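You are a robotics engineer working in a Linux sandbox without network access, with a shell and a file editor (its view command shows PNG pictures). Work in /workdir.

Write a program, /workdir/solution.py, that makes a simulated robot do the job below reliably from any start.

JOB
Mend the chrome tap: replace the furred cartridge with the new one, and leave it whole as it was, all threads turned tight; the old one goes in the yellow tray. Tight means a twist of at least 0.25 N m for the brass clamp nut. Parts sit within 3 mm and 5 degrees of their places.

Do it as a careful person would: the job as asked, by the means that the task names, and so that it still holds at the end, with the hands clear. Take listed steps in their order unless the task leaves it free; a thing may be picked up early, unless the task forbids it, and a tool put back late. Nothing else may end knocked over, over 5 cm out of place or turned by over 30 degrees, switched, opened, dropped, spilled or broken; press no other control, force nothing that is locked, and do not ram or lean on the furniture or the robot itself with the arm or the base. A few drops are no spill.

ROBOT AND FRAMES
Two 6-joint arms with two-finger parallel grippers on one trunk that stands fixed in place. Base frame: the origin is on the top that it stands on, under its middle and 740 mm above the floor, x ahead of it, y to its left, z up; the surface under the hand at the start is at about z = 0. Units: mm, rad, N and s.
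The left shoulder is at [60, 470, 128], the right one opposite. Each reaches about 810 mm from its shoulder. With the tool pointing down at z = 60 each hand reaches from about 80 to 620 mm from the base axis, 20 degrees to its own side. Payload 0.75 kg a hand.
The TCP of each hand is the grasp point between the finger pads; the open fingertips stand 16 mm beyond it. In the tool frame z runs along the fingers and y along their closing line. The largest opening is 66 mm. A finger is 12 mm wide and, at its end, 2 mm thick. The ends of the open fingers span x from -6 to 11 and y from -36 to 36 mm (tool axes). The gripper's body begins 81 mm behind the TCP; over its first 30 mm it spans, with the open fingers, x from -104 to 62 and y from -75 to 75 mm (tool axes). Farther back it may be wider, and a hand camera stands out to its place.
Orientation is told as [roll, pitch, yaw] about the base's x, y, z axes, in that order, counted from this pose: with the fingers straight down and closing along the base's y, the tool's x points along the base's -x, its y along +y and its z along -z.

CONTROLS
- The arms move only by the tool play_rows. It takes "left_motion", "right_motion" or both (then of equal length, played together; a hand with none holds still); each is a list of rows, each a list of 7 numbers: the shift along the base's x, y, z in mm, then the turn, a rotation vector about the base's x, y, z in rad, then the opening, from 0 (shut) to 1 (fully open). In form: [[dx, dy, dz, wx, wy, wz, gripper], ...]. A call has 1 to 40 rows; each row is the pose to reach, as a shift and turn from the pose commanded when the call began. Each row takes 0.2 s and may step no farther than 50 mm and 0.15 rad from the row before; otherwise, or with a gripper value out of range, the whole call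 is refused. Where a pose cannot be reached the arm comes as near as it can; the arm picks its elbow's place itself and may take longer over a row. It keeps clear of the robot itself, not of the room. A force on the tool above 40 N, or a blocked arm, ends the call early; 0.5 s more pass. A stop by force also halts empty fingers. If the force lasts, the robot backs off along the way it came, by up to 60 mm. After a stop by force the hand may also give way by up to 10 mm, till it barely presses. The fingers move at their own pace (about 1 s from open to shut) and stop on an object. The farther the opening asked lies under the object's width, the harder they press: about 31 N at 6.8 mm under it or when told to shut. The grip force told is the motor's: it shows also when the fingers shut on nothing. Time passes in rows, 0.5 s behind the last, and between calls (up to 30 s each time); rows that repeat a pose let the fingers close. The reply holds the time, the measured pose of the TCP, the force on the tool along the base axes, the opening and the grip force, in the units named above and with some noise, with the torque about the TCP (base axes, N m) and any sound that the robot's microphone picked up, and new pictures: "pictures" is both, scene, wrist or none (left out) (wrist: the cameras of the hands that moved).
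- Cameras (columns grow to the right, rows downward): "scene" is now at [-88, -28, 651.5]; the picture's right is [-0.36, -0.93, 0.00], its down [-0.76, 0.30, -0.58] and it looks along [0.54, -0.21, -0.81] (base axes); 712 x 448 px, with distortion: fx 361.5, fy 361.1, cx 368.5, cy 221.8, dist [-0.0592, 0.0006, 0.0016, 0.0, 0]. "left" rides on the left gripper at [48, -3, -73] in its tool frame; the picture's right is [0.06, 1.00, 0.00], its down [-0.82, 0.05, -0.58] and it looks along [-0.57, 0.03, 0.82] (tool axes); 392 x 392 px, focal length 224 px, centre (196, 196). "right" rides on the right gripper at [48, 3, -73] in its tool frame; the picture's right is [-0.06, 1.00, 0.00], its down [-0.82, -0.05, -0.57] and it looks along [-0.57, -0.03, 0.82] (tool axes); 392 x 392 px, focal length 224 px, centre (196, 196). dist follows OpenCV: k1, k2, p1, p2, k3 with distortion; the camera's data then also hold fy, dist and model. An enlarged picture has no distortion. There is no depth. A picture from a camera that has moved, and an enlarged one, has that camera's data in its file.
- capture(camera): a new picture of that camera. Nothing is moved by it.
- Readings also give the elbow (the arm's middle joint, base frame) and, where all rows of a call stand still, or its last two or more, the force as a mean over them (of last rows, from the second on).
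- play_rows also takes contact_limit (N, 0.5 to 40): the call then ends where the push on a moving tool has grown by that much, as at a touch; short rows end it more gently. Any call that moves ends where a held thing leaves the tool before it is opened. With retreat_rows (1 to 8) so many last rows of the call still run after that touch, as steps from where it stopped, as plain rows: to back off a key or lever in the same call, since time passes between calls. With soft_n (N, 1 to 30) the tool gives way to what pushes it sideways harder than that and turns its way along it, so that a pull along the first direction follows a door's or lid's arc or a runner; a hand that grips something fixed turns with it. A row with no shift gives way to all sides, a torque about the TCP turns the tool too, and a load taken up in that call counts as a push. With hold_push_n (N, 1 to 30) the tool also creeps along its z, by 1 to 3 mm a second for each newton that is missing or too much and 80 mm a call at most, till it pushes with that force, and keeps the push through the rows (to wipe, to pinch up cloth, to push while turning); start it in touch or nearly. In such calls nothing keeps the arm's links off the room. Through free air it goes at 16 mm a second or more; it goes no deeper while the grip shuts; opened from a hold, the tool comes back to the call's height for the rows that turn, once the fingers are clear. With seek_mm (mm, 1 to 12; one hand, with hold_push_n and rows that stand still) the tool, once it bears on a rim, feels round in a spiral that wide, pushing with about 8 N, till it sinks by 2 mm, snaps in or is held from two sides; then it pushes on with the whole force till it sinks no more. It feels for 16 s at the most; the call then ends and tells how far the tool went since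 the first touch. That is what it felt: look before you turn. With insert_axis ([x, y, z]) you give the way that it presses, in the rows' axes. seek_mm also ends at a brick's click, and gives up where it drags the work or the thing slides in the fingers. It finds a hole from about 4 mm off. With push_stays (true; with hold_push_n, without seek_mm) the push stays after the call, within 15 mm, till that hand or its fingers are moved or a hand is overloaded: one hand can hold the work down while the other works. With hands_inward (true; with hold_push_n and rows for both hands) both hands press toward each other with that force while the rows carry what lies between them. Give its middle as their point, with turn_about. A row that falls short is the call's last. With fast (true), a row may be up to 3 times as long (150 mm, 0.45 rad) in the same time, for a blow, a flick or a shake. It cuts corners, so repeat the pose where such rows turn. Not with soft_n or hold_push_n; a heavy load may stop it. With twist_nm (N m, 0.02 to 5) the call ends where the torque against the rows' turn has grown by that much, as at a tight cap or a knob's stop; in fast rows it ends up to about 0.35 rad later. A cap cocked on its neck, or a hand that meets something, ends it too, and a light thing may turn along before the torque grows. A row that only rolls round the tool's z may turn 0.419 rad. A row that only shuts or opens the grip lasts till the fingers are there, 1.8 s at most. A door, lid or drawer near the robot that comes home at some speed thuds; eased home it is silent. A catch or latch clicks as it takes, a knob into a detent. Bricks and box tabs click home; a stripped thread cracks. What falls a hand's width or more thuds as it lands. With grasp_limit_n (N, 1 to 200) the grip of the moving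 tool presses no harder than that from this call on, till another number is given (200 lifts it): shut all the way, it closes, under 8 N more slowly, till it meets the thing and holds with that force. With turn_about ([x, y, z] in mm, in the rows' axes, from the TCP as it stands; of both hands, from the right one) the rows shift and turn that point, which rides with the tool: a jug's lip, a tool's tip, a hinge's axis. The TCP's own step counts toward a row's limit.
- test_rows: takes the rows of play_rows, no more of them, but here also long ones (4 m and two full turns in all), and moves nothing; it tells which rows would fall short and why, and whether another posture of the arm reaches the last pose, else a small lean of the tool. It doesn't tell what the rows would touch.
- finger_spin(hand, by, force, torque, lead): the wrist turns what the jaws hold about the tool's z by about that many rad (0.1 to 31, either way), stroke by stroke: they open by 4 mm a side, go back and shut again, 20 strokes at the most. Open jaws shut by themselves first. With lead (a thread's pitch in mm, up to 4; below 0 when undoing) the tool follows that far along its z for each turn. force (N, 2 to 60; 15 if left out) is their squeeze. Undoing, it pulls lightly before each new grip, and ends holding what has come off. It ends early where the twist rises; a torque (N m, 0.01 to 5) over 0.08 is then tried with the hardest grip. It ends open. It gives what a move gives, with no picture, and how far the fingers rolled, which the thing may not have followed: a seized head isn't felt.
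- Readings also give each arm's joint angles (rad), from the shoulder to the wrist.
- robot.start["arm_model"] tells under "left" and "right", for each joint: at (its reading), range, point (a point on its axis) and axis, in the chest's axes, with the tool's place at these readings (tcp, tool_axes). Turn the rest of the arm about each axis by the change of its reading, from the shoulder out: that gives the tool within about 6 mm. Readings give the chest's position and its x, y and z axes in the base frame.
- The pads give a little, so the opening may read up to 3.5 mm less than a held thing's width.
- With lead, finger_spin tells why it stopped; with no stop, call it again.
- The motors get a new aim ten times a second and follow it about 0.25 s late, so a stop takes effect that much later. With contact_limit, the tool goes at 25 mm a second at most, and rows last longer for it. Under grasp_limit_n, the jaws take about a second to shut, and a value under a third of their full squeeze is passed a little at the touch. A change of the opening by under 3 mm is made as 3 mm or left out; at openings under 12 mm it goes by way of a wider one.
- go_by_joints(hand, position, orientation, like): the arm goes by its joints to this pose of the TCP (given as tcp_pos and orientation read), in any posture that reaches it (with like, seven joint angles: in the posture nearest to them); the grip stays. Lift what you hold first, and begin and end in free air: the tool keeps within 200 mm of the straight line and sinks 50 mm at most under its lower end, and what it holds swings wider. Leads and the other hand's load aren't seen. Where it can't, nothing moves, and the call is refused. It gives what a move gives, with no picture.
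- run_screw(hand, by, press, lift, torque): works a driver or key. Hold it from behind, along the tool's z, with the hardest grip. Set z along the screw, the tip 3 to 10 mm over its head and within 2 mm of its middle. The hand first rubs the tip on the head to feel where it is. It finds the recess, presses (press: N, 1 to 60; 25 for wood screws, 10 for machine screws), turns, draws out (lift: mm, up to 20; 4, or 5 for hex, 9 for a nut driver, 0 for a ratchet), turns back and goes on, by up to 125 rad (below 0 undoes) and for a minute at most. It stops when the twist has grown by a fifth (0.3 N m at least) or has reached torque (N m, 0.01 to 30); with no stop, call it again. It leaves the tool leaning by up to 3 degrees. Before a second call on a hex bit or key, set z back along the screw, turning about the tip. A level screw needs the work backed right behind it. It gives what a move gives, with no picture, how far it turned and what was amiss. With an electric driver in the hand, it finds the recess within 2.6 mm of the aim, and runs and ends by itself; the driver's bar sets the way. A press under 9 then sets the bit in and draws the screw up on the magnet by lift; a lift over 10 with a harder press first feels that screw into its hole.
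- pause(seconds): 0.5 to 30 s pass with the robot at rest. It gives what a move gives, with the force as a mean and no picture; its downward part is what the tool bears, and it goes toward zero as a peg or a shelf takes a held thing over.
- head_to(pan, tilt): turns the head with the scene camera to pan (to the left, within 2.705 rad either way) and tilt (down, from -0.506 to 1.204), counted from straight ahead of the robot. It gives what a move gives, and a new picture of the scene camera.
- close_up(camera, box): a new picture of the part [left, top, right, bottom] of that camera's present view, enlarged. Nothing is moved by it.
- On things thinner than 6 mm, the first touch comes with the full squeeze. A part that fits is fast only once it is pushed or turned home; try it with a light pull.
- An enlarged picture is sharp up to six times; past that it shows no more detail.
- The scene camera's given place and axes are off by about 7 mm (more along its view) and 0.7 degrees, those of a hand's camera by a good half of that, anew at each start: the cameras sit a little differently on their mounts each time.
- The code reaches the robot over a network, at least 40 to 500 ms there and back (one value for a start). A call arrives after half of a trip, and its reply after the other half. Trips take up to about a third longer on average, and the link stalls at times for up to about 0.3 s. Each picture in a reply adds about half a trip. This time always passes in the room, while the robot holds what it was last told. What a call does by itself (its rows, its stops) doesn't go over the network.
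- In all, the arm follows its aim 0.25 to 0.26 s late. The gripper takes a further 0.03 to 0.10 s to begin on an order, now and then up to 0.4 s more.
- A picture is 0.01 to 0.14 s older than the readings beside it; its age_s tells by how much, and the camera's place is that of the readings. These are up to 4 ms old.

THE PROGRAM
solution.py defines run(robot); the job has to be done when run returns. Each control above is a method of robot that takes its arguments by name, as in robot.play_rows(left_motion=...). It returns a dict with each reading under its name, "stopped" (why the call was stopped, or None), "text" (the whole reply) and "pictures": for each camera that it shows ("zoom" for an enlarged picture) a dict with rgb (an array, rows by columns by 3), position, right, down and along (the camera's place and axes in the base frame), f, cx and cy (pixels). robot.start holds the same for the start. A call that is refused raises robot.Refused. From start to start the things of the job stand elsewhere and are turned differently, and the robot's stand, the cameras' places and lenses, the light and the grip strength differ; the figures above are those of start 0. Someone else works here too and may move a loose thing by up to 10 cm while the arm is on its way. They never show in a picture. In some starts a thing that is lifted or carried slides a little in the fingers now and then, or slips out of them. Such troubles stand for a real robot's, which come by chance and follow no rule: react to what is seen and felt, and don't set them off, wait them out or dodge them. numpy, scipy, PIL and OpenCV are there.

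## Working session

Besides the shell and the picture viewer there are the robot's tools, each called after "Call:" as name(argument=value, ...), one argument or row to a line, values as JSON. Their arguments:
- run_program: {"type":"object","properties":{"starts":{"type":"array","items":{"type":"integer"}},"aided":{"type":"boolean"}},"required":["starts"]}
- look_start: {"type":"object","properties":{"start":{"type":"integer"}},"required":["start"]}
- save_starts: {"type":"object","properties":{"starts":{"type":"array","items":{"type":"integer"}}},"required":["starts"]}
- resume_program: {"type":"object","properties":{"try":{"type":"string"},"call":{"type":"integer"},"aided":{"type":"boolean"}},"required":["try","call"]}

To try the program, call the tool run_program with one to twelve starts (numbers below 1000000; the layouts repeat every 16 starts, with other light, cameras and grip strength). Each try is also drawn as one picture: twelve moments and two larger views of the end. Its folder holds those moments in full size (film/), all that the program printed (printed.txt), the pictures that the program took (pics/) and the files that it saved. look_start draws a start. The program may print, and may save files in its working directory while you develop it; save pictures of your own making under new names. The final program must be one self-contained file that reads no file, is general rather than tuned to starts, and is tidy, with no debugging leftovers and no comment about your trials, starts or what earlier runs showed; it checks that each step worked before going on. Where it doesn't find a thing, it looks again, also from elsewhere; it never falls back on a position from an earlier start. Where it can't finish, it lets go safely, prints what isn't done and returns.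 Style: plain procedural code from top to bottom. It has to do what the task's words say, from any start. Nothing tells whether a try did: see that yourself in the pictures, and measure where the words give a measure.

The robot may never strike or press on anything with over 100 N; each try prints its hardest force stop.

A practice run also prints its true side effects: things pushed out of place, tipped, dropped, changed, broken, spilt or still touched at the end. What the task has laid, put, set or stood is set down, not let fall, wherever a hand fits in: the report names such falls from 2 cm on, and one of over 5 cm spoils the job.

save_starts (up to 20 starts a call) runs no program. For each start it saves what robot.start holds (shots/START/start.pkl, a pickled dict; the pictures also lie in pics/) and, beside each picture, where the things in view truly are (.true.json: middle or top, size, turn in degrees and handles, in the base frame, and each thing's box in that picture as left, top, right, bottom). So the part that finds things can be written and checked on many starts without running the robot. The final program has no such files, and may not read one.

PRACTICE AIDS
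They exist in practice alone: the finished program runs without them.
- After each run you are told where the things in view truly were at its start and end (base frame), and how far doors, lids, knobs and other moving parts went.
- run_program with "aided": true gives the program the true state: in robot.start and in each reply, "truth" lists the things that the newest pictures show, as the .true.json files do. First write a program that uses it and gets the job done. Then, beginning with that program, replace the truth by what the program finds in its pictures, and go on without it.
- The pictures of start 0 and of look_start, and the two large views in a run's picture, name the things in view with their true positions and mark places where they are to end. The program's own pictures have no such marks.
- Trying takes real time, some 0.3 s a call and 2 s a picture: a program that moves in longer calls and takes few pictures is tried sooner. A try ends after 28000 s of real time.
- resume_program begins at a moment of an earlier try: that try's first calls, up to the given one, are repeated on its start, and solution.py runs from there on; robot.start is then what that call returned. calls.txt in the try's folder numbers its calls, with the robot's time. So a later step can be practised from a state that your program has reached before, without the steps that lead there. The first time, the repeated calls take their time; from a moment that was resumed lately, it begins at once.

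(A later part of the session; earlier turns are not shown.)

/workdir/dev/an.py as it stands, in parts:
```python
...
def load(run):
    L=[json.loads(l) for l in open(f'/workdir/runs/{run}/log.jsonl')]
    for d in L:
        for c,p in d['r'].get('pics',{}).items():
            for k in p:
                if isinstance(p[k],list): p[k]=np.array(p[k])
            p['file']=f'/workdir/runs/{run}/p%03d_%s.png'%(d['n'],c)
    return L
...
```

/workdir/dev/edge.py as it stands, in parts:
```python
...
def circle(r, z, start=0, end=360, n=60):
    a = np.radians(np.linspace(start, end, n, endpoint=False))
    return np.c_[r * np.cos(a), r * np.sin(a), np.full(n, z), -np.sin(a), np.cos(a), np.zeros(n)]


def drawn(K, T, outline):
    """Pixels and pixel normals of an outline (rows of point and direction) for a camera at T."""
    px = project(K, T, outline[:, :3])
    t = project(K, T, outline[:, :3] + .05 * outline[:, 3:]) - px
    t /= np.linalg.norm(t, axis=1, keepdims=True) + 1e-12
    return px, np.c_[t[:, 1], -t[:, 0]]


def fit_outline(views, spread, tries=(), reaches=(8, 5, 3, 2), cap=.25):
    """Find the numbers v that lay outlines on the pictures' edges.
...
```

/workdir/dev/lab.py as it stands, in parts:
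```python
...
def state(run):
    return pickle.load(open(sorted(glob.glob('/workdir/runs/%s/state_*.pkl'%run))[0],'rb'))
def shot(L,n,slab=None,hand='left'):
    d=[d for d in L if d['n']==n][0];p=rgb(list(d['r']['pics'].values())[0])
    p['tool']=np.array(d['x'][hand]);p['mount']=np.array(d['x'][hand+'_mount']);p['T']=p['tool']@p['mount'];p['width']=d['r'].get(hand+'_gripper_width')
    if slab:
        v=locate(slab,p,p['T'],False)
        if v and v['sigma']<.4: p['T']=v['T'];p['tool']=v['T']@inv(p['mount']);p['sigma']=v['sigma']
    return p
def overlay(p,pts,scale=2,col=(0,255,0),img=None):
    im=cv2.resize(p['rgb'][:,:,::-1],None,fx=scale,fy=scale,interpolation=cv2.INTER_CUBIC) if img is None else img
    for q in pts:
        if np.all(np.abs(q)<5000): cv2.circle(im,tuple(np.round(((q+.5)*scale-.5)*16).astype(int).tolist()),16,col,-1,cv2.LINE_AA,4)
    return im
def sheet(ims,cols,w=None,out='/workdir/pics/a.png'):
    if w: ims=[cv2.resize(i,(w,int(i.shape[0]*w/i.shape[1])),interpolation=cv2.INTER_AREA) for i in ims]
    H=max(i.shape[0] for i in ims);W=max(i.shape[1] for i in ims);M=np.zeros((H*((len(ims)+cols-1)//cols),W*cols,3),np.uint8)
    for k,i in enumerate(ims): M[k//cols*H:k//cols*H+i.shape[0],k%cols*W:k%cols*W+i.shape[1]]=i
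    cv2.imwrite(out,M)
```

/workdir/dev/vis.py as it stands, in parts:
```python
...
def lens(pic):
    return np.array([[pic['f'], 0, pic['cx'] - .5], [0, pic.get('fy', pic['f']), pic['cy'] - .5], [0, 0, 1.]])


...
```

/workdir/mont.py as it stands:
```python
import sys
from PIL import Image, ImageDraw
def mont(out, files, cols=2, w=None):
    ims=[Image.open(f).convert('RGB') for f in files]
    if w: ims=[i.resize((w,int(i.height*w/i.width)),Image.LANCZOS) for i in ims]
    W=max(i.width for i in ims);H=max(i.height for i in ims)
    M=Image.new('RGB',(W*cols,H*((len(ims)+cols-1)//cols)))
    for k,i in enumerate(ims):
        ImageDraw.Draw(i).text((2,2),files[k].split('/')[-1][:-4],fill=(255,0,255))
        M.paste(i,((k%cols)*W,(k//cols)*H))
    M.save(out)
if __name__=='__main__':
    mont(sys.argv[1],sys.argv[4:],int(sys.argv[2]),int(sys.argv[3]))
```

```bash
cd /workdir/dev; cat lab.py an.py e9.py e10.py t16.py; ls ../runs; ls ../runs/020_start2 ../runs/019_start2 | head -80; ls ../shots
```

```text
from an import *
import pickle,glob,os
for f in ('head','vis','edge','core','shapes','parts','steps'):
    if os.path.exists('/workdir/dev/%s.py'%f): exec(open('/workdir/dev/%s.py'%f).read())
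def state(run):
    return pickle.load(open(sorted(glob.glob('/workdir/runs/%s/state_*.pkl'%run))[0],'rb'))
def shot(L,n,slab=None,hand='left'):
    d=[d for d in L if d['n']==n][0];p=rgb(list(d['r']['pics'].values())[0])
    p['tool']=np.array(d['x'][hand]);p['mount']=np.array(d['x'][hand+'_mount']);p['T']=p['tool']@p['mount'];p['width']=d['r'].get(hand+'_gripper_width')
    if slab:
        v=locate(slab,p,p['T'],False)
        if v and v['sigma']<.4: p['T']=v['T'];p['tool']=v['T']@inv(p['mount']);p['sigma']=v['sigma']
    return p
def overlay(p,pts,scale=2,col=(0,255,0),img=None):
    im=cv2.resize(p['rgb'][:,:,::-1],None,fx=scale,fy=scale,interpolation=cv2.INTER_CUBIC) if img is None else img
    for q in pts:
        if np.all(np.abs(q)<5000): cv2.circle(im,tuple(np.round(((q+.5)*scale-.5)*16).astype(int).tolist()),16,col,-1,cv2.LINE_AA,4)
    return im
def sheet(ims,cols,w=None,out='/workdir/pics/a.png'):
    if w: ims=[cv2.resize(i,(w,int(i.shape[0]*w/i.shape[1])),interpolation=cv2.INTER_AREA) for i in ims]
    H=max(i.shape[0] for i in ims);W=max(i.shape[1] for i in ims);M=np.zeros((H*((len(ims)+cols-1)//cols),W*cols,3),np.uint8)
    for k,i in enumerate(ims): M[k//cols*H:k//cols*H+i.shape[0],k%cols*W:k%cols*W+i.shape[1]]=i
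    cv2.imwrite(out,M)
import json, numpy as np, cv2
from scipy.spatial.transform import Rotation as Rot
np.set_printoptions(precision=3,suppress=True,linewidth=200)
R0=np.diag([-1.,1.,-1.])
def load(run):
    L=[json.loads(l) for l in open(f'/workdir/runs/{run}/log.jsonl')]
    for d in L:
        for c,p in d['r'].get('pics',{}).items():
            for k in p:
                if isinstance(p[k],list): p[k]=np.array(p[k])
            p['file']=f'/workdir/runs/{run}/p%03d_%s.png'%(d['n'],c)
    return L
def rgb(p):
    p['rgb']=cv2.imread(p['file'])[:,:,::-1].copy(); return p
def rot(r,h='left'): return Rot.from_euler('xyz',r[h+'_orientation']).as_matrix()@R0
IDX=[0,1,3,4,5,6]
class Arm:
    def __init__(s,st,h='left'):
        m=st['arm_model'][h];c=np.array(st['chest position'])
        s.at=np.array(m['at'])[IDX];s.pt=np.array(m['point'])[IDX]+c;s.ax=np.array(m['axis'])[IDX];s.ax/=np.linalg.norm(s.ax,axis=1)[:,None]
        s.tcp=np.array(m['tcp'])+c;s.R=Rot.from_matrix(np.array(m['tool_axes']).T).as_matrix()
    def fk(s,q):
        R=np.eye(3);t=np.zeros(3);P=[];A=[]
        for j in range(6):
            P.append(R@s.pt[j]+t);A.append(R@s.ax[j])
            Q=Rot.from_rotvec(s.ax[j]*(q[j]-s.at[j])).as_matrix()
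            t=t+R@(s.pt[j]-Q@s.pt[j]);R=R@Q
        p=R@s.tcp+t
        J=np.array([np.r_[np.cross(a,p-o),a] for a,o in zip(A,P)]).T
        return p,R@s.R,J
    def ik(s,p,R,q):
        q=np.array(q,float)
        for _ in range(30):
            a,B,J=s.fk(q);e=np.r_[p-a,Rot.from_matrix(R@B.T).as_rotvec()*200];J=J.copy();J[3:]*=200
            q+=np.linalg.solve(J.T@J+1e-2*np.eye(6),J.T@e)
            if np.abs(e).max()<1e-4:break
        return q
def park(job,xy,z,name):
    go(job,'left',over([xy[0]/2-20,110],195,-35),30)
    go(job,'left',over(xy,z+30,-35),30,rest=1);show(job)
    go(job,'left',over(xy,z+8,-35),8);show(job)
    go(job,'left',over(xy,z-6,-35),4,contact_limit=10);show(job,'down');picture(job,'left');truths(job,name)
    grip(job,'left',1);go(job,'left',over(xy,z+50,-35),15);look(job,'left');truths(job,name)
    go(job,'left',over([-30,100],190,-35),30)
def run(robot):
    job=dev_job(robot)
    y=heading(tool(job,'left'))
    go(job,'left',over([-20,60],195,y),30);roll(job,'left',-2.3)
    park(job,[-30,140],33.6,'nut')
    go(job,'left',over([0,0],180,-35),rest=1);look(job,'left');look(job,'left',[130,110,260,240]);approach(job,'left',over([0,0],138,-35));show(job);look(job,'left');save_state(job)
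    grip(job,'left',0);show(job,'shut');look(job,'left',[130,110,260,240]);approach(job,'left',over([0,0],188,-35));show(job);look(job,'left');truths(job,'ring')
    park(job,[40,140],26,'ring')
    go(job,'left',over([0,0],180,-35),rest=1);look(job,'left');look(job,'left',[130,110,260,240]);approach(job,'left',over([0,0],141,-35));show(job);look(job,'left');save_state(job)
    grip(job,'left',0);show(job,'shut');look(job,'left',[130,110,260,240]);save_state(job)
    for z in (150,160,170,180,190): go(job,'left',over([0,0],z,-35),5);show(job);picture(job,'left');truths(job,'furred','body')
    look(job,'left');picture(job,'scene',[300,110,419,185]);save_state(job)
    go(job,'left',over([-10,60],192,-60),rest=1);look(job,'left');picture(job,'scene',[300,130,419,205]);save_state(job)
def zoom_on(job,p,half,cam='scene'):
    pic=picture(job,cam)
    c=apply(inv(job['base']@told_pose(pic)),[np.array(p)+[x,y,z] for x in(-half,half) for y in(-half,half) for z in(-half,half)])
    return picture(job,cam,box_round(pic,c,1.59 if cam=='scene' else 1))
def run(robot):
    job=dev_job(robot)
    go(job,'left',aimed([-120,150,250],-75,20),30)
    go(job,'left',aimed([-170,130,330],-100,60),30)
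    go(job,'left',aimed([-190,110,380],-115,105),30,rest=2);show(job)
    zoom_on(job,apply(tool(job,'left'),[0,0,50]),30)
    roll(job,'left',1.57,rest=2);zoom_on(job,apply(tool(job,'left'),[0,0,50]),30);roll(job,'left',-1.57)
    go(job,'left',aimed([-170,130,330],-100,60),30)
    go(job,'left',aimed([-120,200,200],-60,0),30)
    for p,y,t in (([-55,-70,200],57,-10),([-45,-60,170],57,-20),([-60,-80,180],57,0)):
        try: go(job,'right',aimed(p,y,t),30,rest=2)
        except Trouble as e: print(e);continue
        pic=look(job,'right');c=project(lens(pic),pic['T'],[0,0,95]);print(c,pic['T'][:3,3])
        picture(job,'right',np.r_[c-45,c+45].clip(0,392))
    zoom_on(job,[0,0,100],30)
    zoom_on(job,[95,-130,50],40)
from lab import *
L=load('019_start2');slab=state('019_start2')['slab']
def sq(h,z,yaw=0):
    c=[(h,h),(-h,h),(-h,-h),(h,-h)];return np.vstack([line(c[i]+(z,),c[(i+1)%4]+(z,),8) for i in range(4)])
ims=[]
for n,out in ((136,[circle(16,129),circle(10,129),circle(9,139),sq(5,158)]),(159,[circle(16.5,114),circle(13.2,114),circle(12.5,120),circle(9,139),sq(5,158)]),(142,[circle(16,129),circle(16,120),circle(10,129),circle(9,139),sq(5,158)]),(165,[circle(16.5,114),circle(25,101),circle(12.5,120),circle(9,139),sq(5,158)])):
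    p=shot(L,n,slab);print(n,p.get('sigma'),p['rgb'].shape)
    o=np.vstack(out);ims.append(overlay(p,project(lens(p),p['T'],o[:,:3])))
sheet(ims,2,700)
002_start1
003_start0
004_start0
005_start2
006_start2
006_start5
006_start9
007_start2
008_start2
009_start2
010_start2
011_start2
012_start2
013_start2
014_start12
014_start14
014_start2
014_start5
014_start7
014_start9
015_start12
015_start14
015_start2
015_start5
015_start7
015_start9
016_start7
017_start2
018_start2
019_start2
020_start2
../runs/019_start2:
calls.txt
film
film.png
log.jsonl
p122_left.png
p129_left.png
p132_left.png
p135_left.png
p136_zoom.png
p140_left.png
p142_zoom.png
p147_left.png
p152_left.png
p155_left.png
p158_left.png
p159_zoom.png
p163_left.png
p165_zoom.png
p167_left.png
p169_left.png
p171_left.png
p173_left.png
p175_left.png
p176_left.png
p177_zoom.png
p179_left.png
p180_zoom.png
pics
printed.txt
solution.py
state_140.pkl
state_163.pkl
state_165.pkl
state_177.pkl
state_180.pkl

../runs/020_start2:
calls.txt
film
film.png
log.jsonl
p180_zoom.png
p184_scene.png
p185_zoom.png
p187_scene.png
p188_zoom.png
p193_right.png
p194_zoom.png
p195_scene.png
p196_zoom.png
p197_scene.png
p198_zoom.png
pics
printed.txt
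solution.py
0
1
10
11
12
13
14
15
2
3
4
5
6
7
8
9
```

View /workdir/start0/pics/000_scene.png

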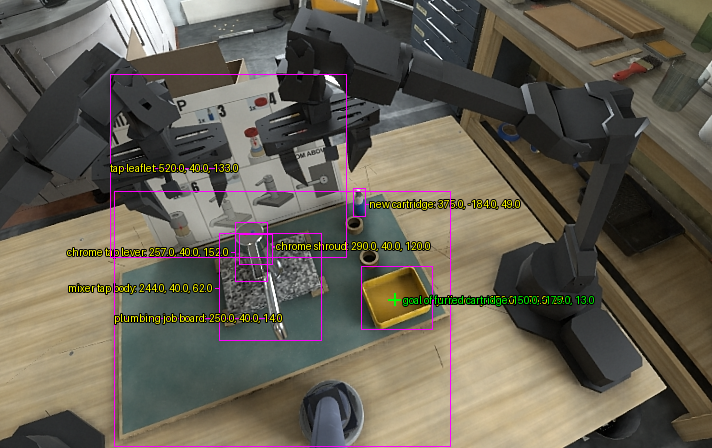

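```bash
cd /workdir; python3 mont.py pics/a.png 4 392 runs/019_start2/p{122,129,132,135,140,147,152,155,158,163,176,179}_left.png; python3 mont.py pics/b.png 3 520 runs/020_start2/p{185,188,194,196,198}_zoom.png runs/020_start2/p193_right.png
```

```text
(no output)
```

View /workdir/pics/a.png

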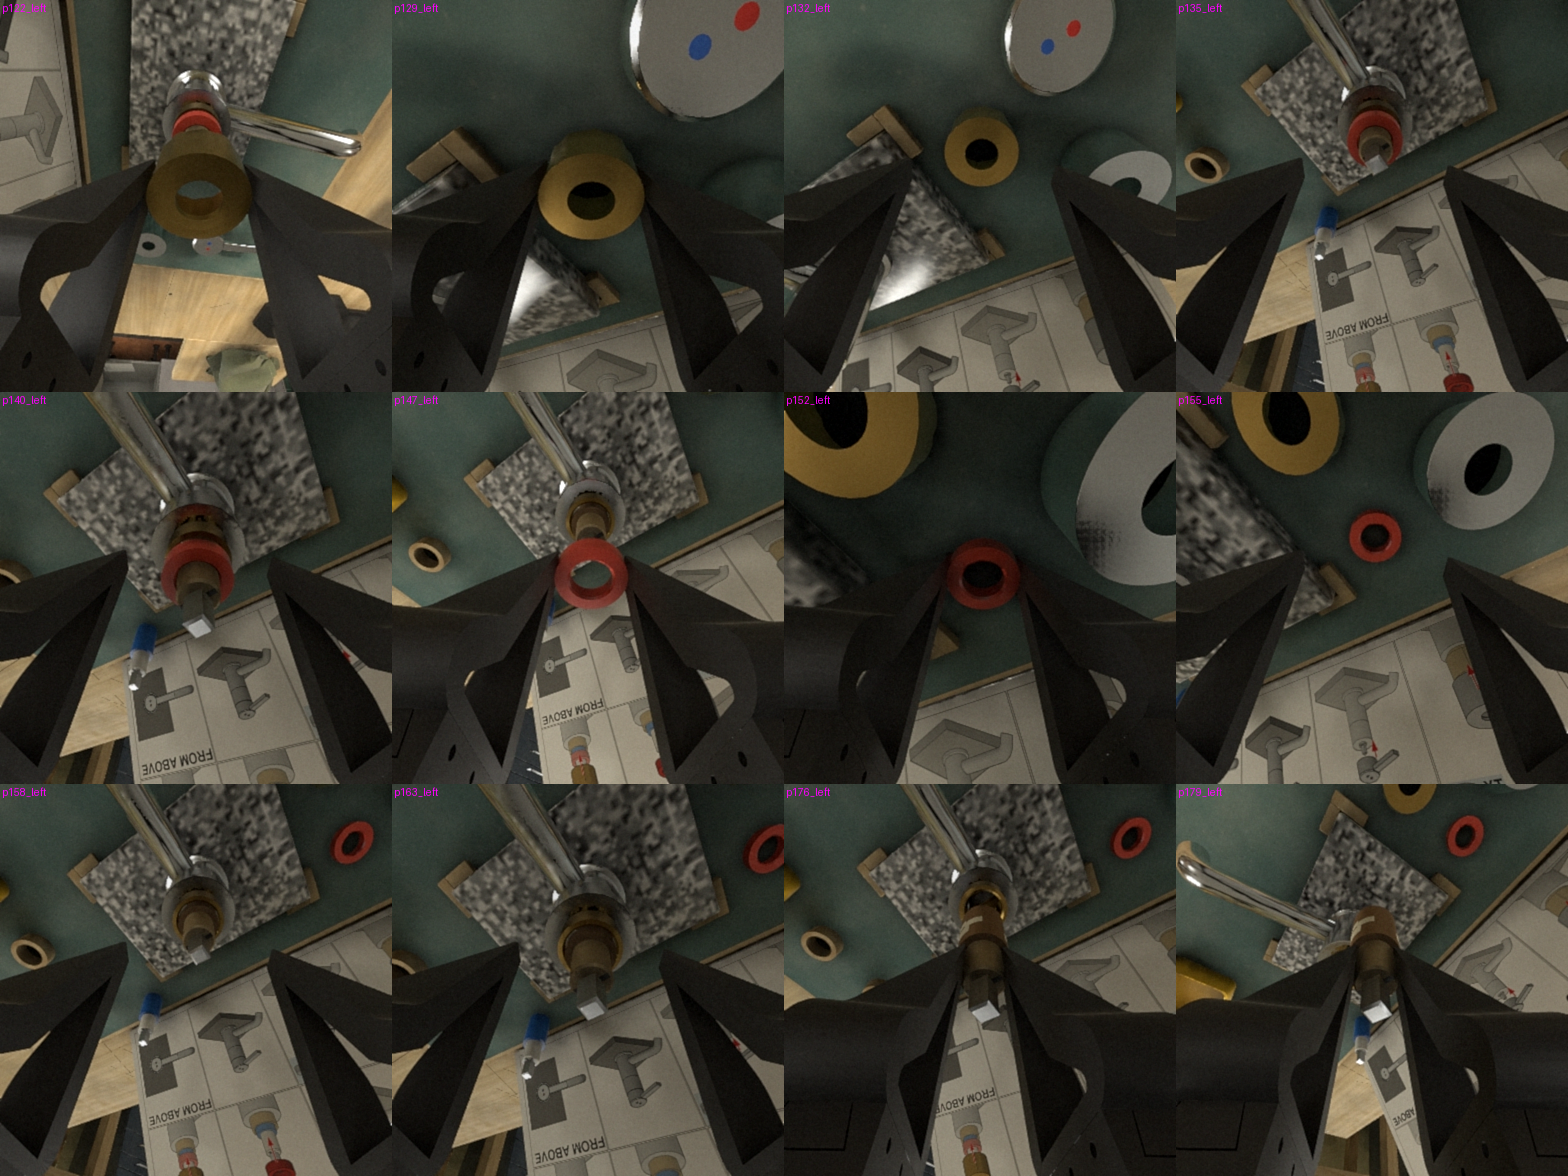

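View /workdir/pics/b.png

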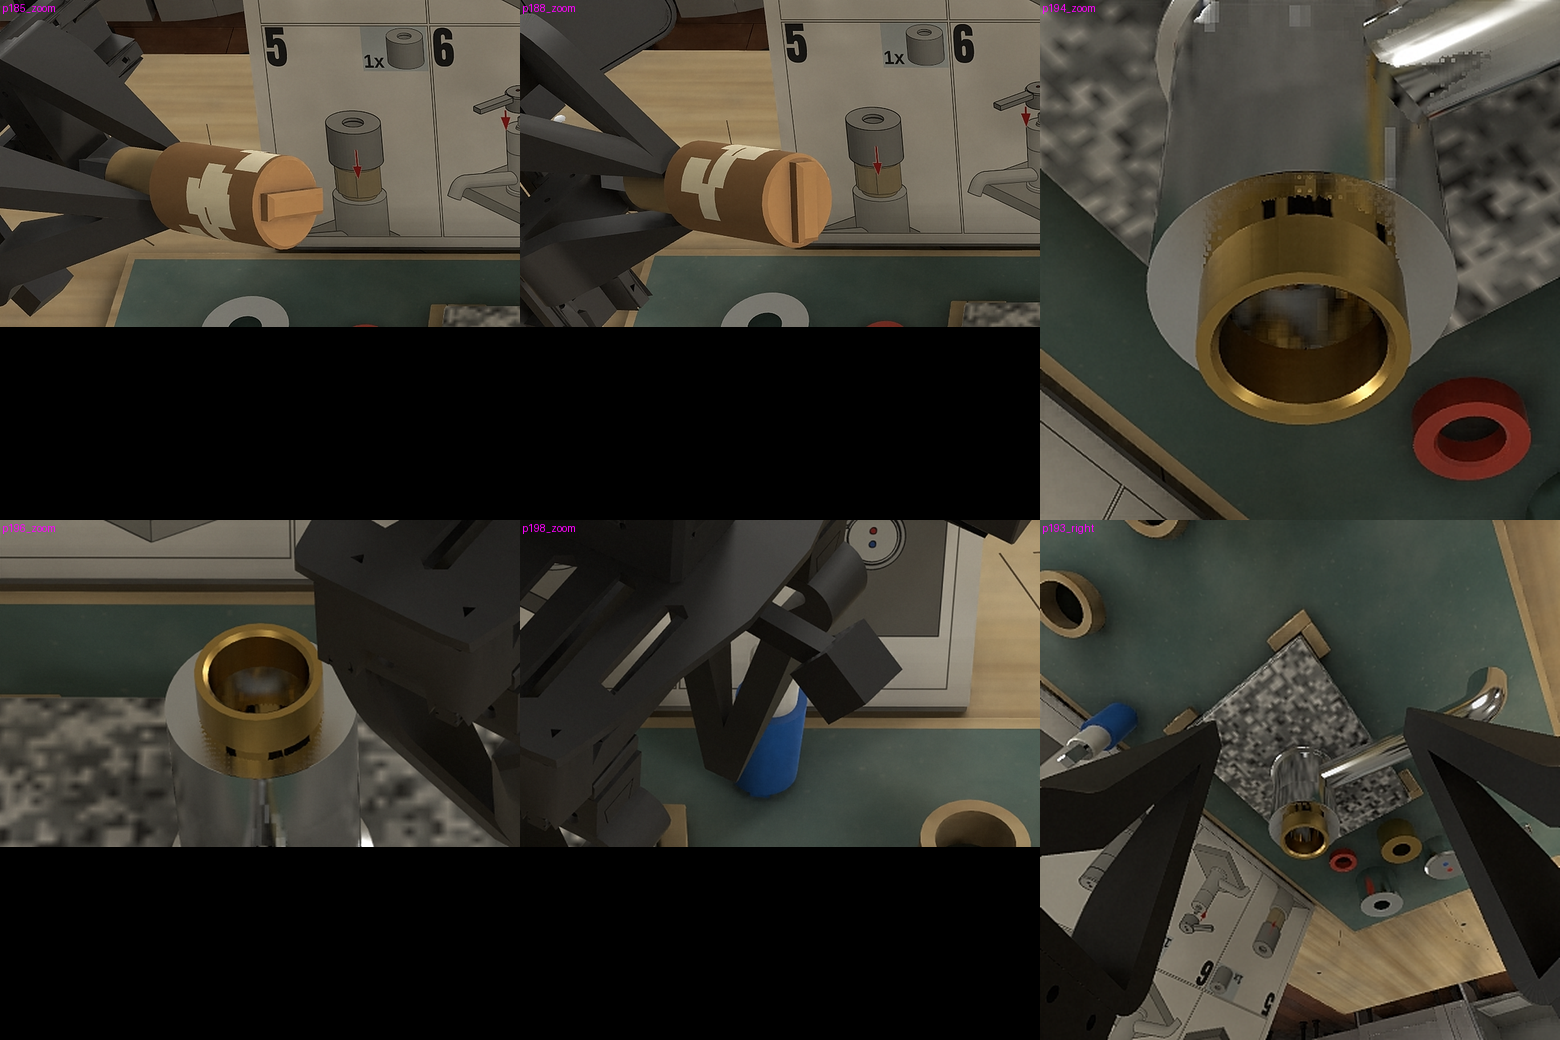

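```bash
cd /workdir/dev; cat > t17.py <<'E'
from lab import *
for run in ('017_start2','018_start2','019_start2','020_start2'):
    L=load(run)
    print(run,[(d['n'],c[0],round(p['f']),round(p['cx'])) for d in L for c,p in d['r'].get('pics',{}).items()])
L=load('019_start2')
d=[d for d in L if d['n']==155][0]
print(json.dumps(d['r']['truth'])[:3000])
print(cv2.imread('/workdir/runs/019_start2/p136_zoom.png').shape,cv2.imread('/workdir/runs/020_start2/p196_zoom.png').shape)
E
python3 t17.py; cat ../shots/2/pics/*scene.true.json | python3 -c "
import json,sys
d=json.load(sys.stdin)
for t in (d['things'] if isinstance(d,dict) else d): print({k:v for k,v in t.items() if k!='box'})"; cd ..; python3 mont.py pics/a.png 5 300 runs/018_start2/p*_left.png runs/018_start2/p*_zoom.png
```

```text
017_start2 [(53, 's', 399, 368)]
018_start2 [(53, 's', 399, 368), (58, 'l', 224, 196), (61, 'l', 224, 196), (64, 'l', 224, 196), (78, 'l', 224, 196), (81, 'l', 224, 196), (84, 'l', 224, 196), (95, 'l', 224, 196), (102, 'l', 224, 196), (110, 'l', 224, 196), (116, 'l', 224, 196), (122, 'l', 224, 196)]
019_start2 [(122, 'l', 224, 196), (129, 'l', 224, 196), (132, 'l', 224, 196), (135, 'l', 224, 196), (136, 'z', 675, 199), (140, 'l', 224, 196), (142, 'z', 675, 199), (147, 'l', 224, 196), (152, 'l', 224, 196), (155, 'l', 224, 196), (158, 'l', 224, 196), (159, 'z', 675, 199), (163, 'l', 224, 196), (165, 'z', 675, 199), (167, 'l', 224, 196), (169, 'l', 224, 196), (171, 'l', 224, 196), (173, 'l', 224, 196), (175, 'l', 224, 196), (176, 'l', 224, 196), (177, 'z', 2357, 410), (179, 'l', 224, 196), (180, 'z', 2368, 410)]
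020_start2 [(180, 'z', 2368, 410), (184, 's', 399, 368), (185, 'z', 1889, 907), (187, 's', 399, 368), (188, 'z', 1891, 908), (193, 'r', 224, 196), (194, 'z', 975, 183), (195, 's', 399, 368), (196, 'z', 3823, 572), (197, 's', 399, 368), (198, 'z', 3224, -10)]
[{"name": "new cartridge", "centre": [485.0, -90.0, 49.0], "size": [25.0, 25.0, 80.0], "yaw": -7.0, "tilt": 0, "foot_top_z": [9.0, 89.0]}, {"name": "red thrust ring", "centre": [432.0, 178.0, 14.0], "size": [32.0, 32.0, 9.0], "yaw": -48.0, "tilt": 0, "foot_top_z": [9.0, 18.0]}, {"name": "brass clamp nut", "centre": [362.0, 178.0, 23.0], "size": [42.0, 42.0, 27.0], "yaw": -112.0, "tilt": 0, "foot_top_z": [9.0, 36.0]}, {"name": "chrome shroud", "centre": [421.0, 239.0, 28.0], "size": [50.0, 50.0, 38.0], "yaw": -90.0, "tilt": 0, "foot_top_z": [9.0, 47.0]}, {"name": "chrome tap lever", "centre": [300.0, 235.0, 22.0], "size": [48.0, 114.0, 26.0], "yaw": -89.0, "tilt": 0, "foot_top_z": [9.0, 35.0]}, {"name": "furred cartridge", "centre": [390.0, 40.0, 118.0], "size": [25.0, 25.0, 80.0], "yaw": -90.0, "tilt": 0, "foot_top_z": [78.0, 158.0]}, {"name": "yellow tray", "top": [250.0, -175.0, 13.0], "size": [100.0, 80.0], "yaw": -90.0}, {"name": "mixer tap body", "centre": [343.0, 40.0, 62.0], "size": [180.0, 223.0, 105.0], "yaw": -90.0, "tilt": 0, "foot_top_z": [9.0, 114.0]}, {"name": "plumbing job board", "centre": [350.0, 40.0, 14.0], "size": [600.0, 330.0, 27.0], "yaw": -90.0, "tilt": 0, "foot_top_z": [0.0, 27.0]}, {"name": "yellow tray", "centre": [250.0, -175.0, 24.0], "size": [110.0, 90.0, 30.0], "yaw": -90.0, "tilt": 0, "foot_top_z": [9.0, 39.0]}, {"name": "tap leaflet", "centre": [620.0, 40.0, 133.0], "size": [420.0, 193.0, 265.0], "yaw": -90.0, "tilt": 0, "foot_top_z": [0.0, 265.0]}]
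(392, 392, 3) (449, 712, 3)
{'name': 'new cartridge', 'centre': [485.0, -90.0, 49.0], 'size': [25.0, 25.0, 80.0], 'yaw': -7.0, 'tilt': 0, 'foot_top_z': [9.0, 89.0]}
{'name': 'chrome shroud', 'centre': [390.0, 40.0, 120.0], 'size': [50.0, 50.0, 38.0], 'yaw': -90.0, 'tilt': 0, 'foot_top_z': [101.0, 139.0]}
{'name': 'chrome tap lever', 'centre': [357.0, 40.0, 152.0], 'size': [48.0, 114.0, 26.0], 'yaw': -90.0, 'tilt': 0, 'foot_top_z': [139.0, 165.0]}
{'name': 'yellow tray', 'top': [250.0, -175.0, 13.0], 'size': [100.0, 80.0], 'yaw': -90.0}
{'name': 'yellow tray', 'centre': [250.0, -175.0, 24.0], 'size': [110.0, 90.0, 30.0], 'yaw': -90.0, 'tilt': 0, 'foot_top_z': [9.0, 39.0]}
{'name': 'mixer tap body', 'centre': [344.0, 40.0, 62.0], 'size': [180.0, 223.0, 105.0], 'yaw': -90.0, 'tilt': 0, 'foot_top_z': [9.0, 114.0]}
{'name': 'green work shorts', 'centre': [111.0, 795.0, 33.0], 'corners': [[229.0, 733.0, 10.0], [146.0, 916.0, 1.0], [-10.0, 769.0, 1.0], [96.0, 660.0, 7.0]], 'top_z': 123.0, 'own_corners': [[59.0, 803.0, 1.0], [64.0, 686.0, 1.0], [172.0, 672.0, 3.0], [199.0, 821.0, 3.0]], 'lies_open': 0.18, 'neck': [127.0, 716.0, 1.0]}
{'name': 'plumbing job board', 'centre': [350.0, 40.0, 14.0], 'size': [600.0, 330.0, 27.0], 'yaw': -90.0, 'tilt': 0, 'foot_top_z': [0.0, 27.0]}
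{'name': 'tap leaflet', 'centre': [620.0, 40.0, 133.0], 'size': [420.0, 193.0, 265.0], 'yaw': -90.0, 'tilt': 0, 'foot_top_z': [0.0, 265.0]}Traceback (most recent call last):
  File "/workdir/mont.py", line 13, in <module>
    mont(sys.argv[1],sys.argv[4:],int(sys.argv[2]),int(sys.argv[3]))
    ~~~~^^^^^^^^^^^^^^^^^^^^^^^^^^^^^^^^^^^^^^^^^^^^^^^^^^^^^^^^^^^^
  File "/workdir/mont.py", line 4, in mont
    ims=[Image.open(f).convert('RGB') for f in files]
         ~~~~~~~~~~^^^
    fp = builtins.open(filename, "rb")
FileNotFoundError: [Errno 2] No such file or directory: 'runs/018_start2/p*_zoom.png'
```

View /workdir/pics/a.png

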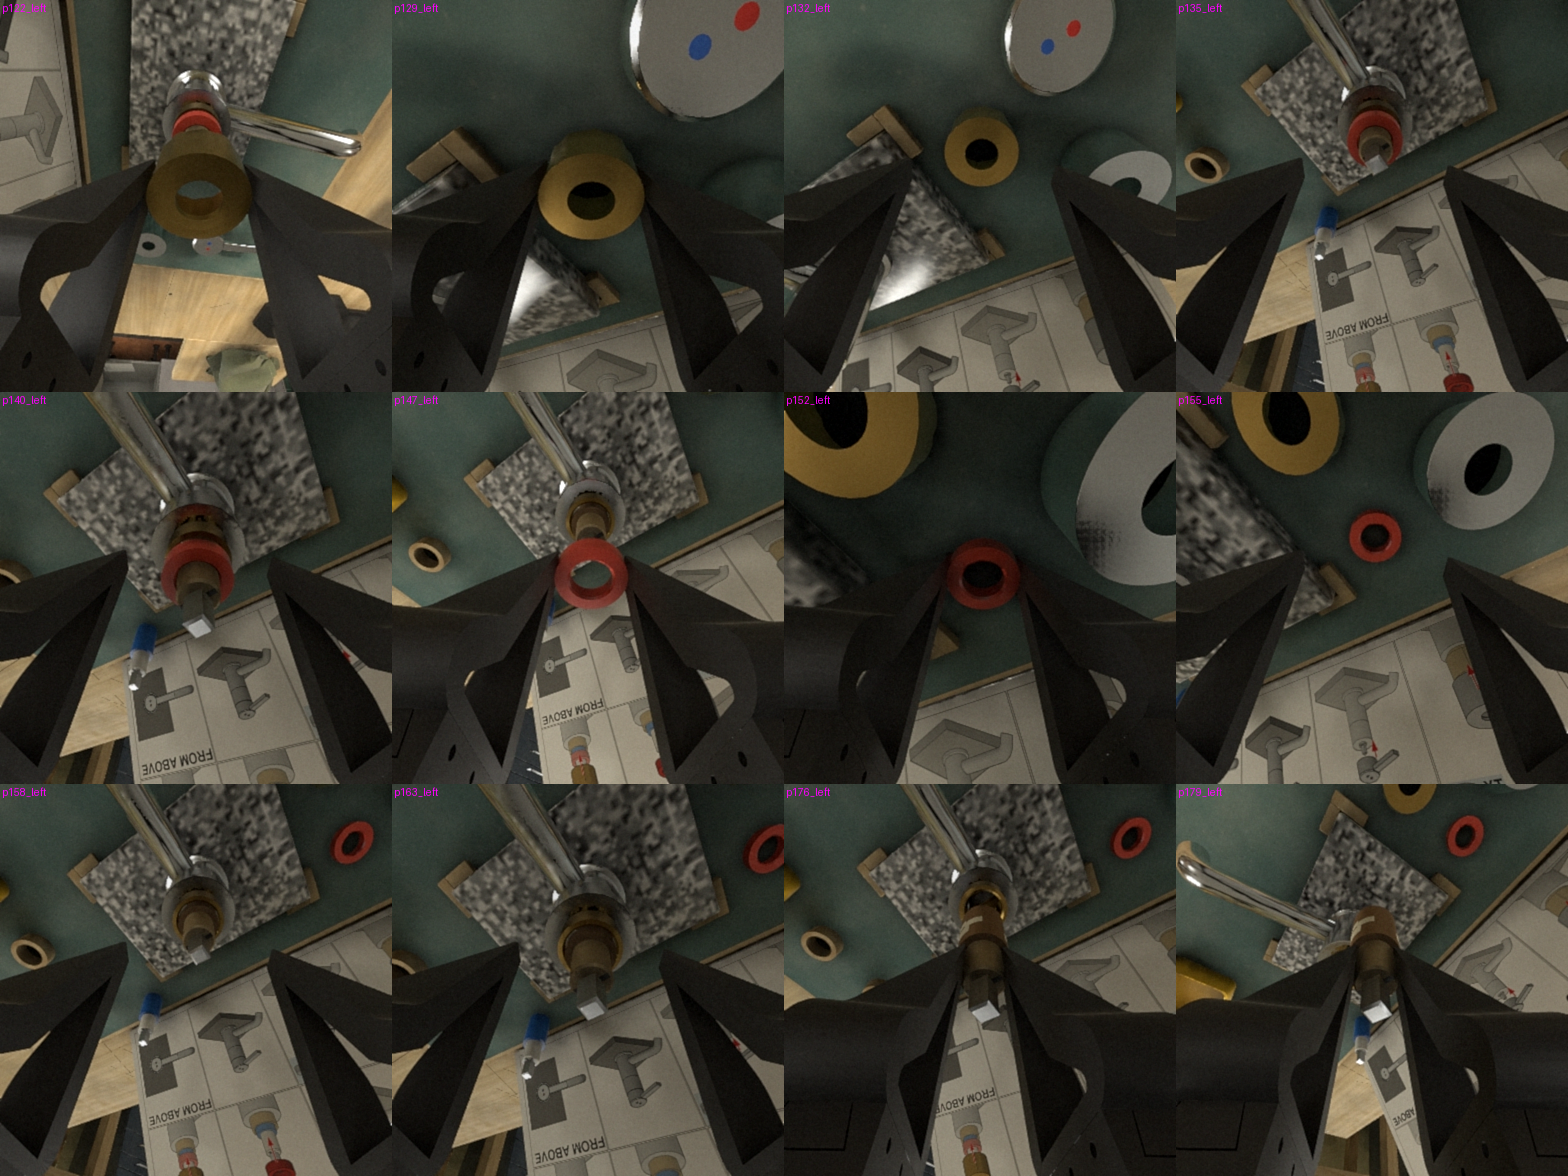

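```bash
cd /workdir; python3 mont.py pics/a.png 4 392 runs/018_start2/p*_left.png; ls runs/011_start2 runs/012_start2 runs/015_start7 | tr '\n' ' '
```

```text
runs/011_start2: calls.txt film film.png log.jsonl p000_zoom.png p004_left.png p006_left.png p008_left.png p014_left.png p015_zoom.png p020_left.png p022_left.png p024_scene.png p026_scene.png p028_scene.png p030_scene.png pics printed.txt solution.py state_20.pkl state_22.pkl state_78.pkl  runs/012_start2: calls.txt film film.png log.jsonl p078_left.png p087_left.png p090_left.png p096_left.png p097_zoom.png p102_left.png p104_left.png pics printed.txt solution.py state_102.pkl state_104.pkl  runs/015_start7: calls.txt film film.png log.jsonl p000_left.png p000_right.png p000_scene.png p003_scene.png p004_zoom.png p007_zoom.png p009_zoom.png p011_zoom.png p013_zoom.png p015_zoom.png p017_zoom.png p019_zoom.png p021_zoom.png p023_zoom.png p025_zoom.png p029_zoom.png p031_zoom.png p033_zoom.png p035_zoom.png p037_zoom.png p039_zoom.png p041_zoom.png p043_zoom.png p047_left.png p053_scene.png p055_scene.png p057_scene.png p059_scene.png p061_scene.png p063_scene.png p065_scene.png p067_scene.png p069_scene.png p071_scene.png p073_scene.png p075_scene.png pics printed.txt solution.py state_44.pkl state_51.pkl 
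```

View /workdir/pics/a.png

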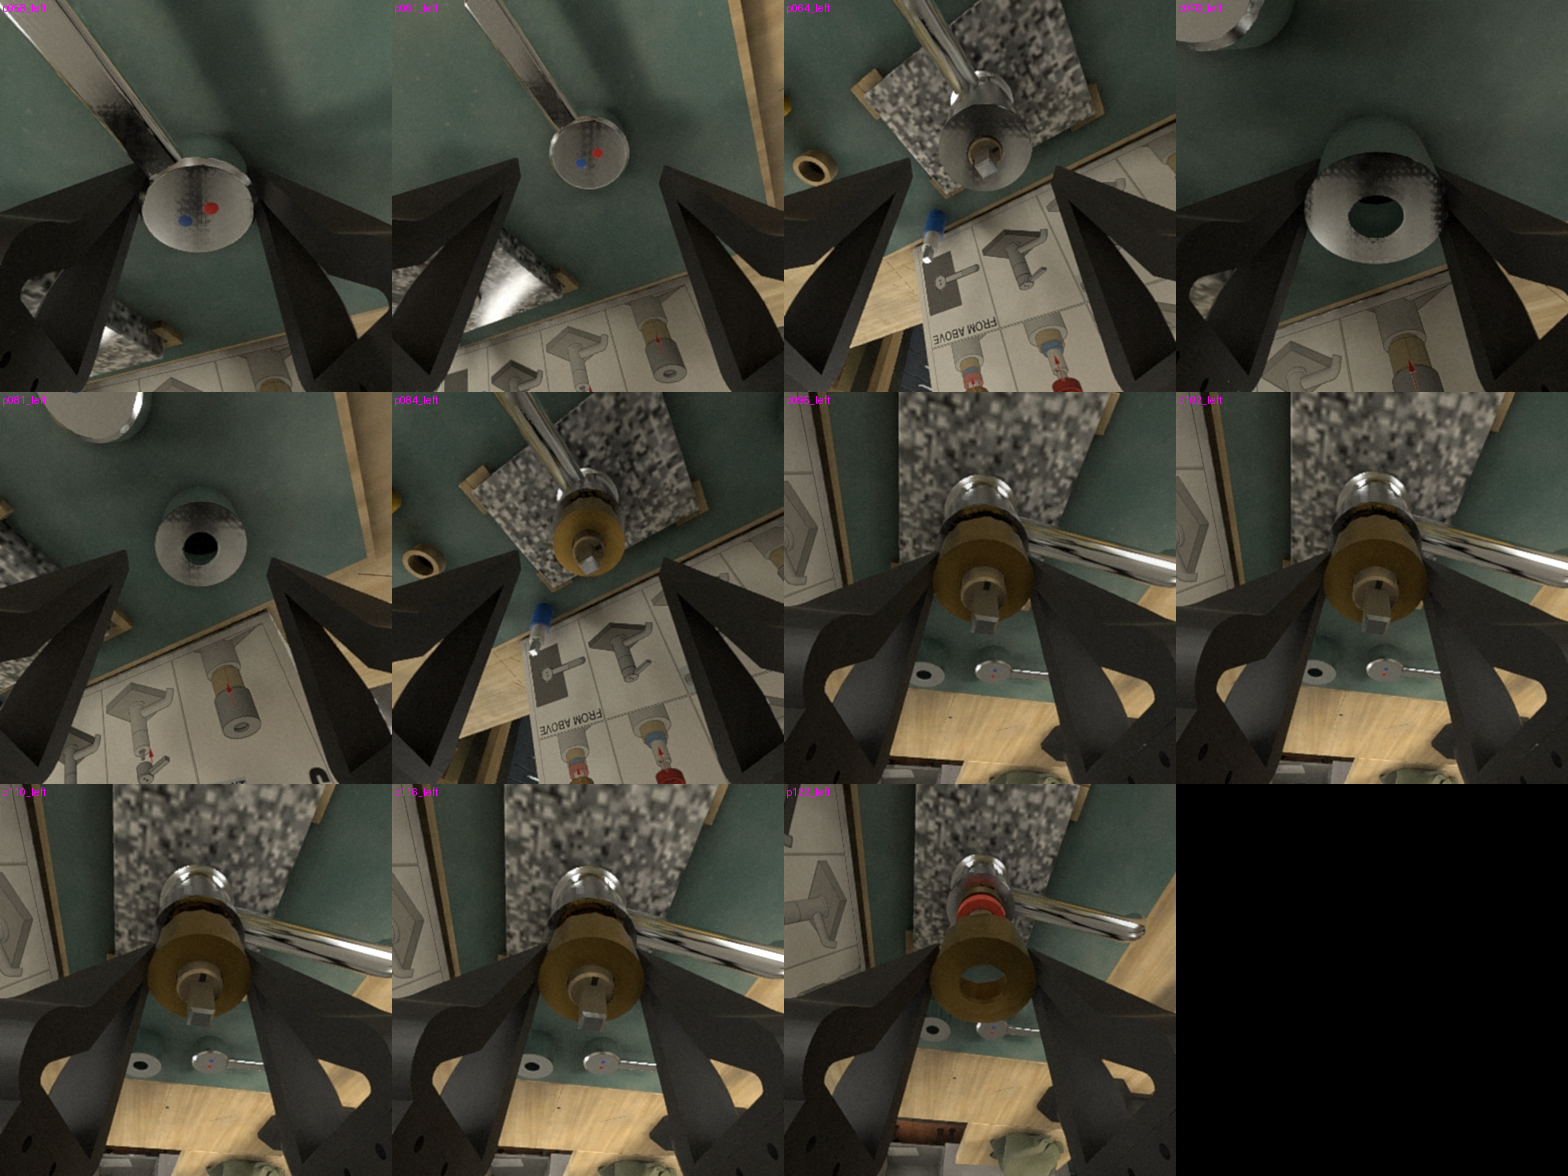

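```bash
cd /workdir/dev; cat > t18.py <<'E'
from lab import *
A=load('018_start2');B=load('019_start2');C=load('020_start2');slab=state('019_start2')['slab']
ims=[]
def fit(L,n,xy,circs,hand='left',free_z=False):
    p=shot(L,n,slab,hand);K=lens(p)
    def draw(v):
        o=np.vstack([circle(r+v[2+i],z) for i,(r,z) in enumerate(circs)]);o[:,:2]+=np.array(xy)+v[:2]
        return drawn(K,p['T'],o)
    m=len(circs)
    tries=[[x,y]+[0]*m for x in np.arange(-5,5.1,.7) for y in np.arange(-5,5.1,.7)]
    v,seen=fit_outline([(p,draw)],[5,5]+[1]*m,tries,reaches=(3,2,2))
    print(n,'sig',p.get('sigma'),'xy',(xy+v[:2]).round(2),'r',np.array([c[0] for c in circs])+v[2:],round(seen,2))
    px=draw(v)[0];c=px.mean(0).astype(int);im=overlay(p,px,4);h=min(max(np.ptp(px,axis=0))*.7,190);
    ims.append(cv2.getRectSubPix(im,(int(h*8),int(h*8)),tuple((c*4).astype(float))))
fit(A,61,(-58,196),[(22.5,35)])
fit(A,81,(31,199),[(25,47),(10,47)])
fit(A,78,(31,199),[(25,47),(10,47)])
fit(A,64,(0,0),[(25,139),(10,139)])
fit(A,84,(0,0),[(21,133),(10,133)])
fit(B,132,(-28,138),[(21,36),(10,36)])
fit(B,129,(-28,138),[(21,36),(10,36)])
fit(B,155,(42,138),[(16,18),(10,18)])
fit(B,135,(0,0),[(16,129)])
fit(B,140,(0,0),[(16,129)])
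fit(C,194,(0,0),[(16.5,114),(13.2,112.5),(14.7,114),(25,101)],'right')
fit(C,193,(0,0),[(16.5,114),(13.2,112.5),(25,101)],'right')
sheet(ims,4,390)
E
python3 t18.py
```

```text
61 sig None xy [-54.31 196.39] r [22.426] 0.83
81 sig None xy [ 32.12 199.02] r [25.251  9.503] 1.0
78 sig None xy [ 32.09 199.05] r [25.317  9.798] 0.96
64 sig 0.09050249233573418 xy [ 0.92 -0.23] r [25.25   9.926] 0.69
84 sig 0.07276072473861528 xy [ 0.98 -0.08] r [21.136 10.353] 0.85
132 sig 0.2207377287691621 xy [-26.71 138.74] r [21.251  9.368] 1.0
129 sig 0.39824351843834027 xy [-26.4  138.42] r [21.199  9.541] 1.0
155 sig 0.24956260931204408 xy [ 43.15 138.67] r [16.312  9.18 ] 1.0
135 sig 0.07291731546026324 xy [ 1.71 -1.24] r [15.947] 0.83
140 sig 0.06796425118333613 xy [ 1.8  -1.33] r [16.151] 0.85
194 sig None xy [0.81 0.32] r [16.616 13.223 14.384 25.26 ] 0.92
193 sig 0.051993033909449184 xy [0.98 0.55] r [14.535 13.009 25.322] 0.93
```

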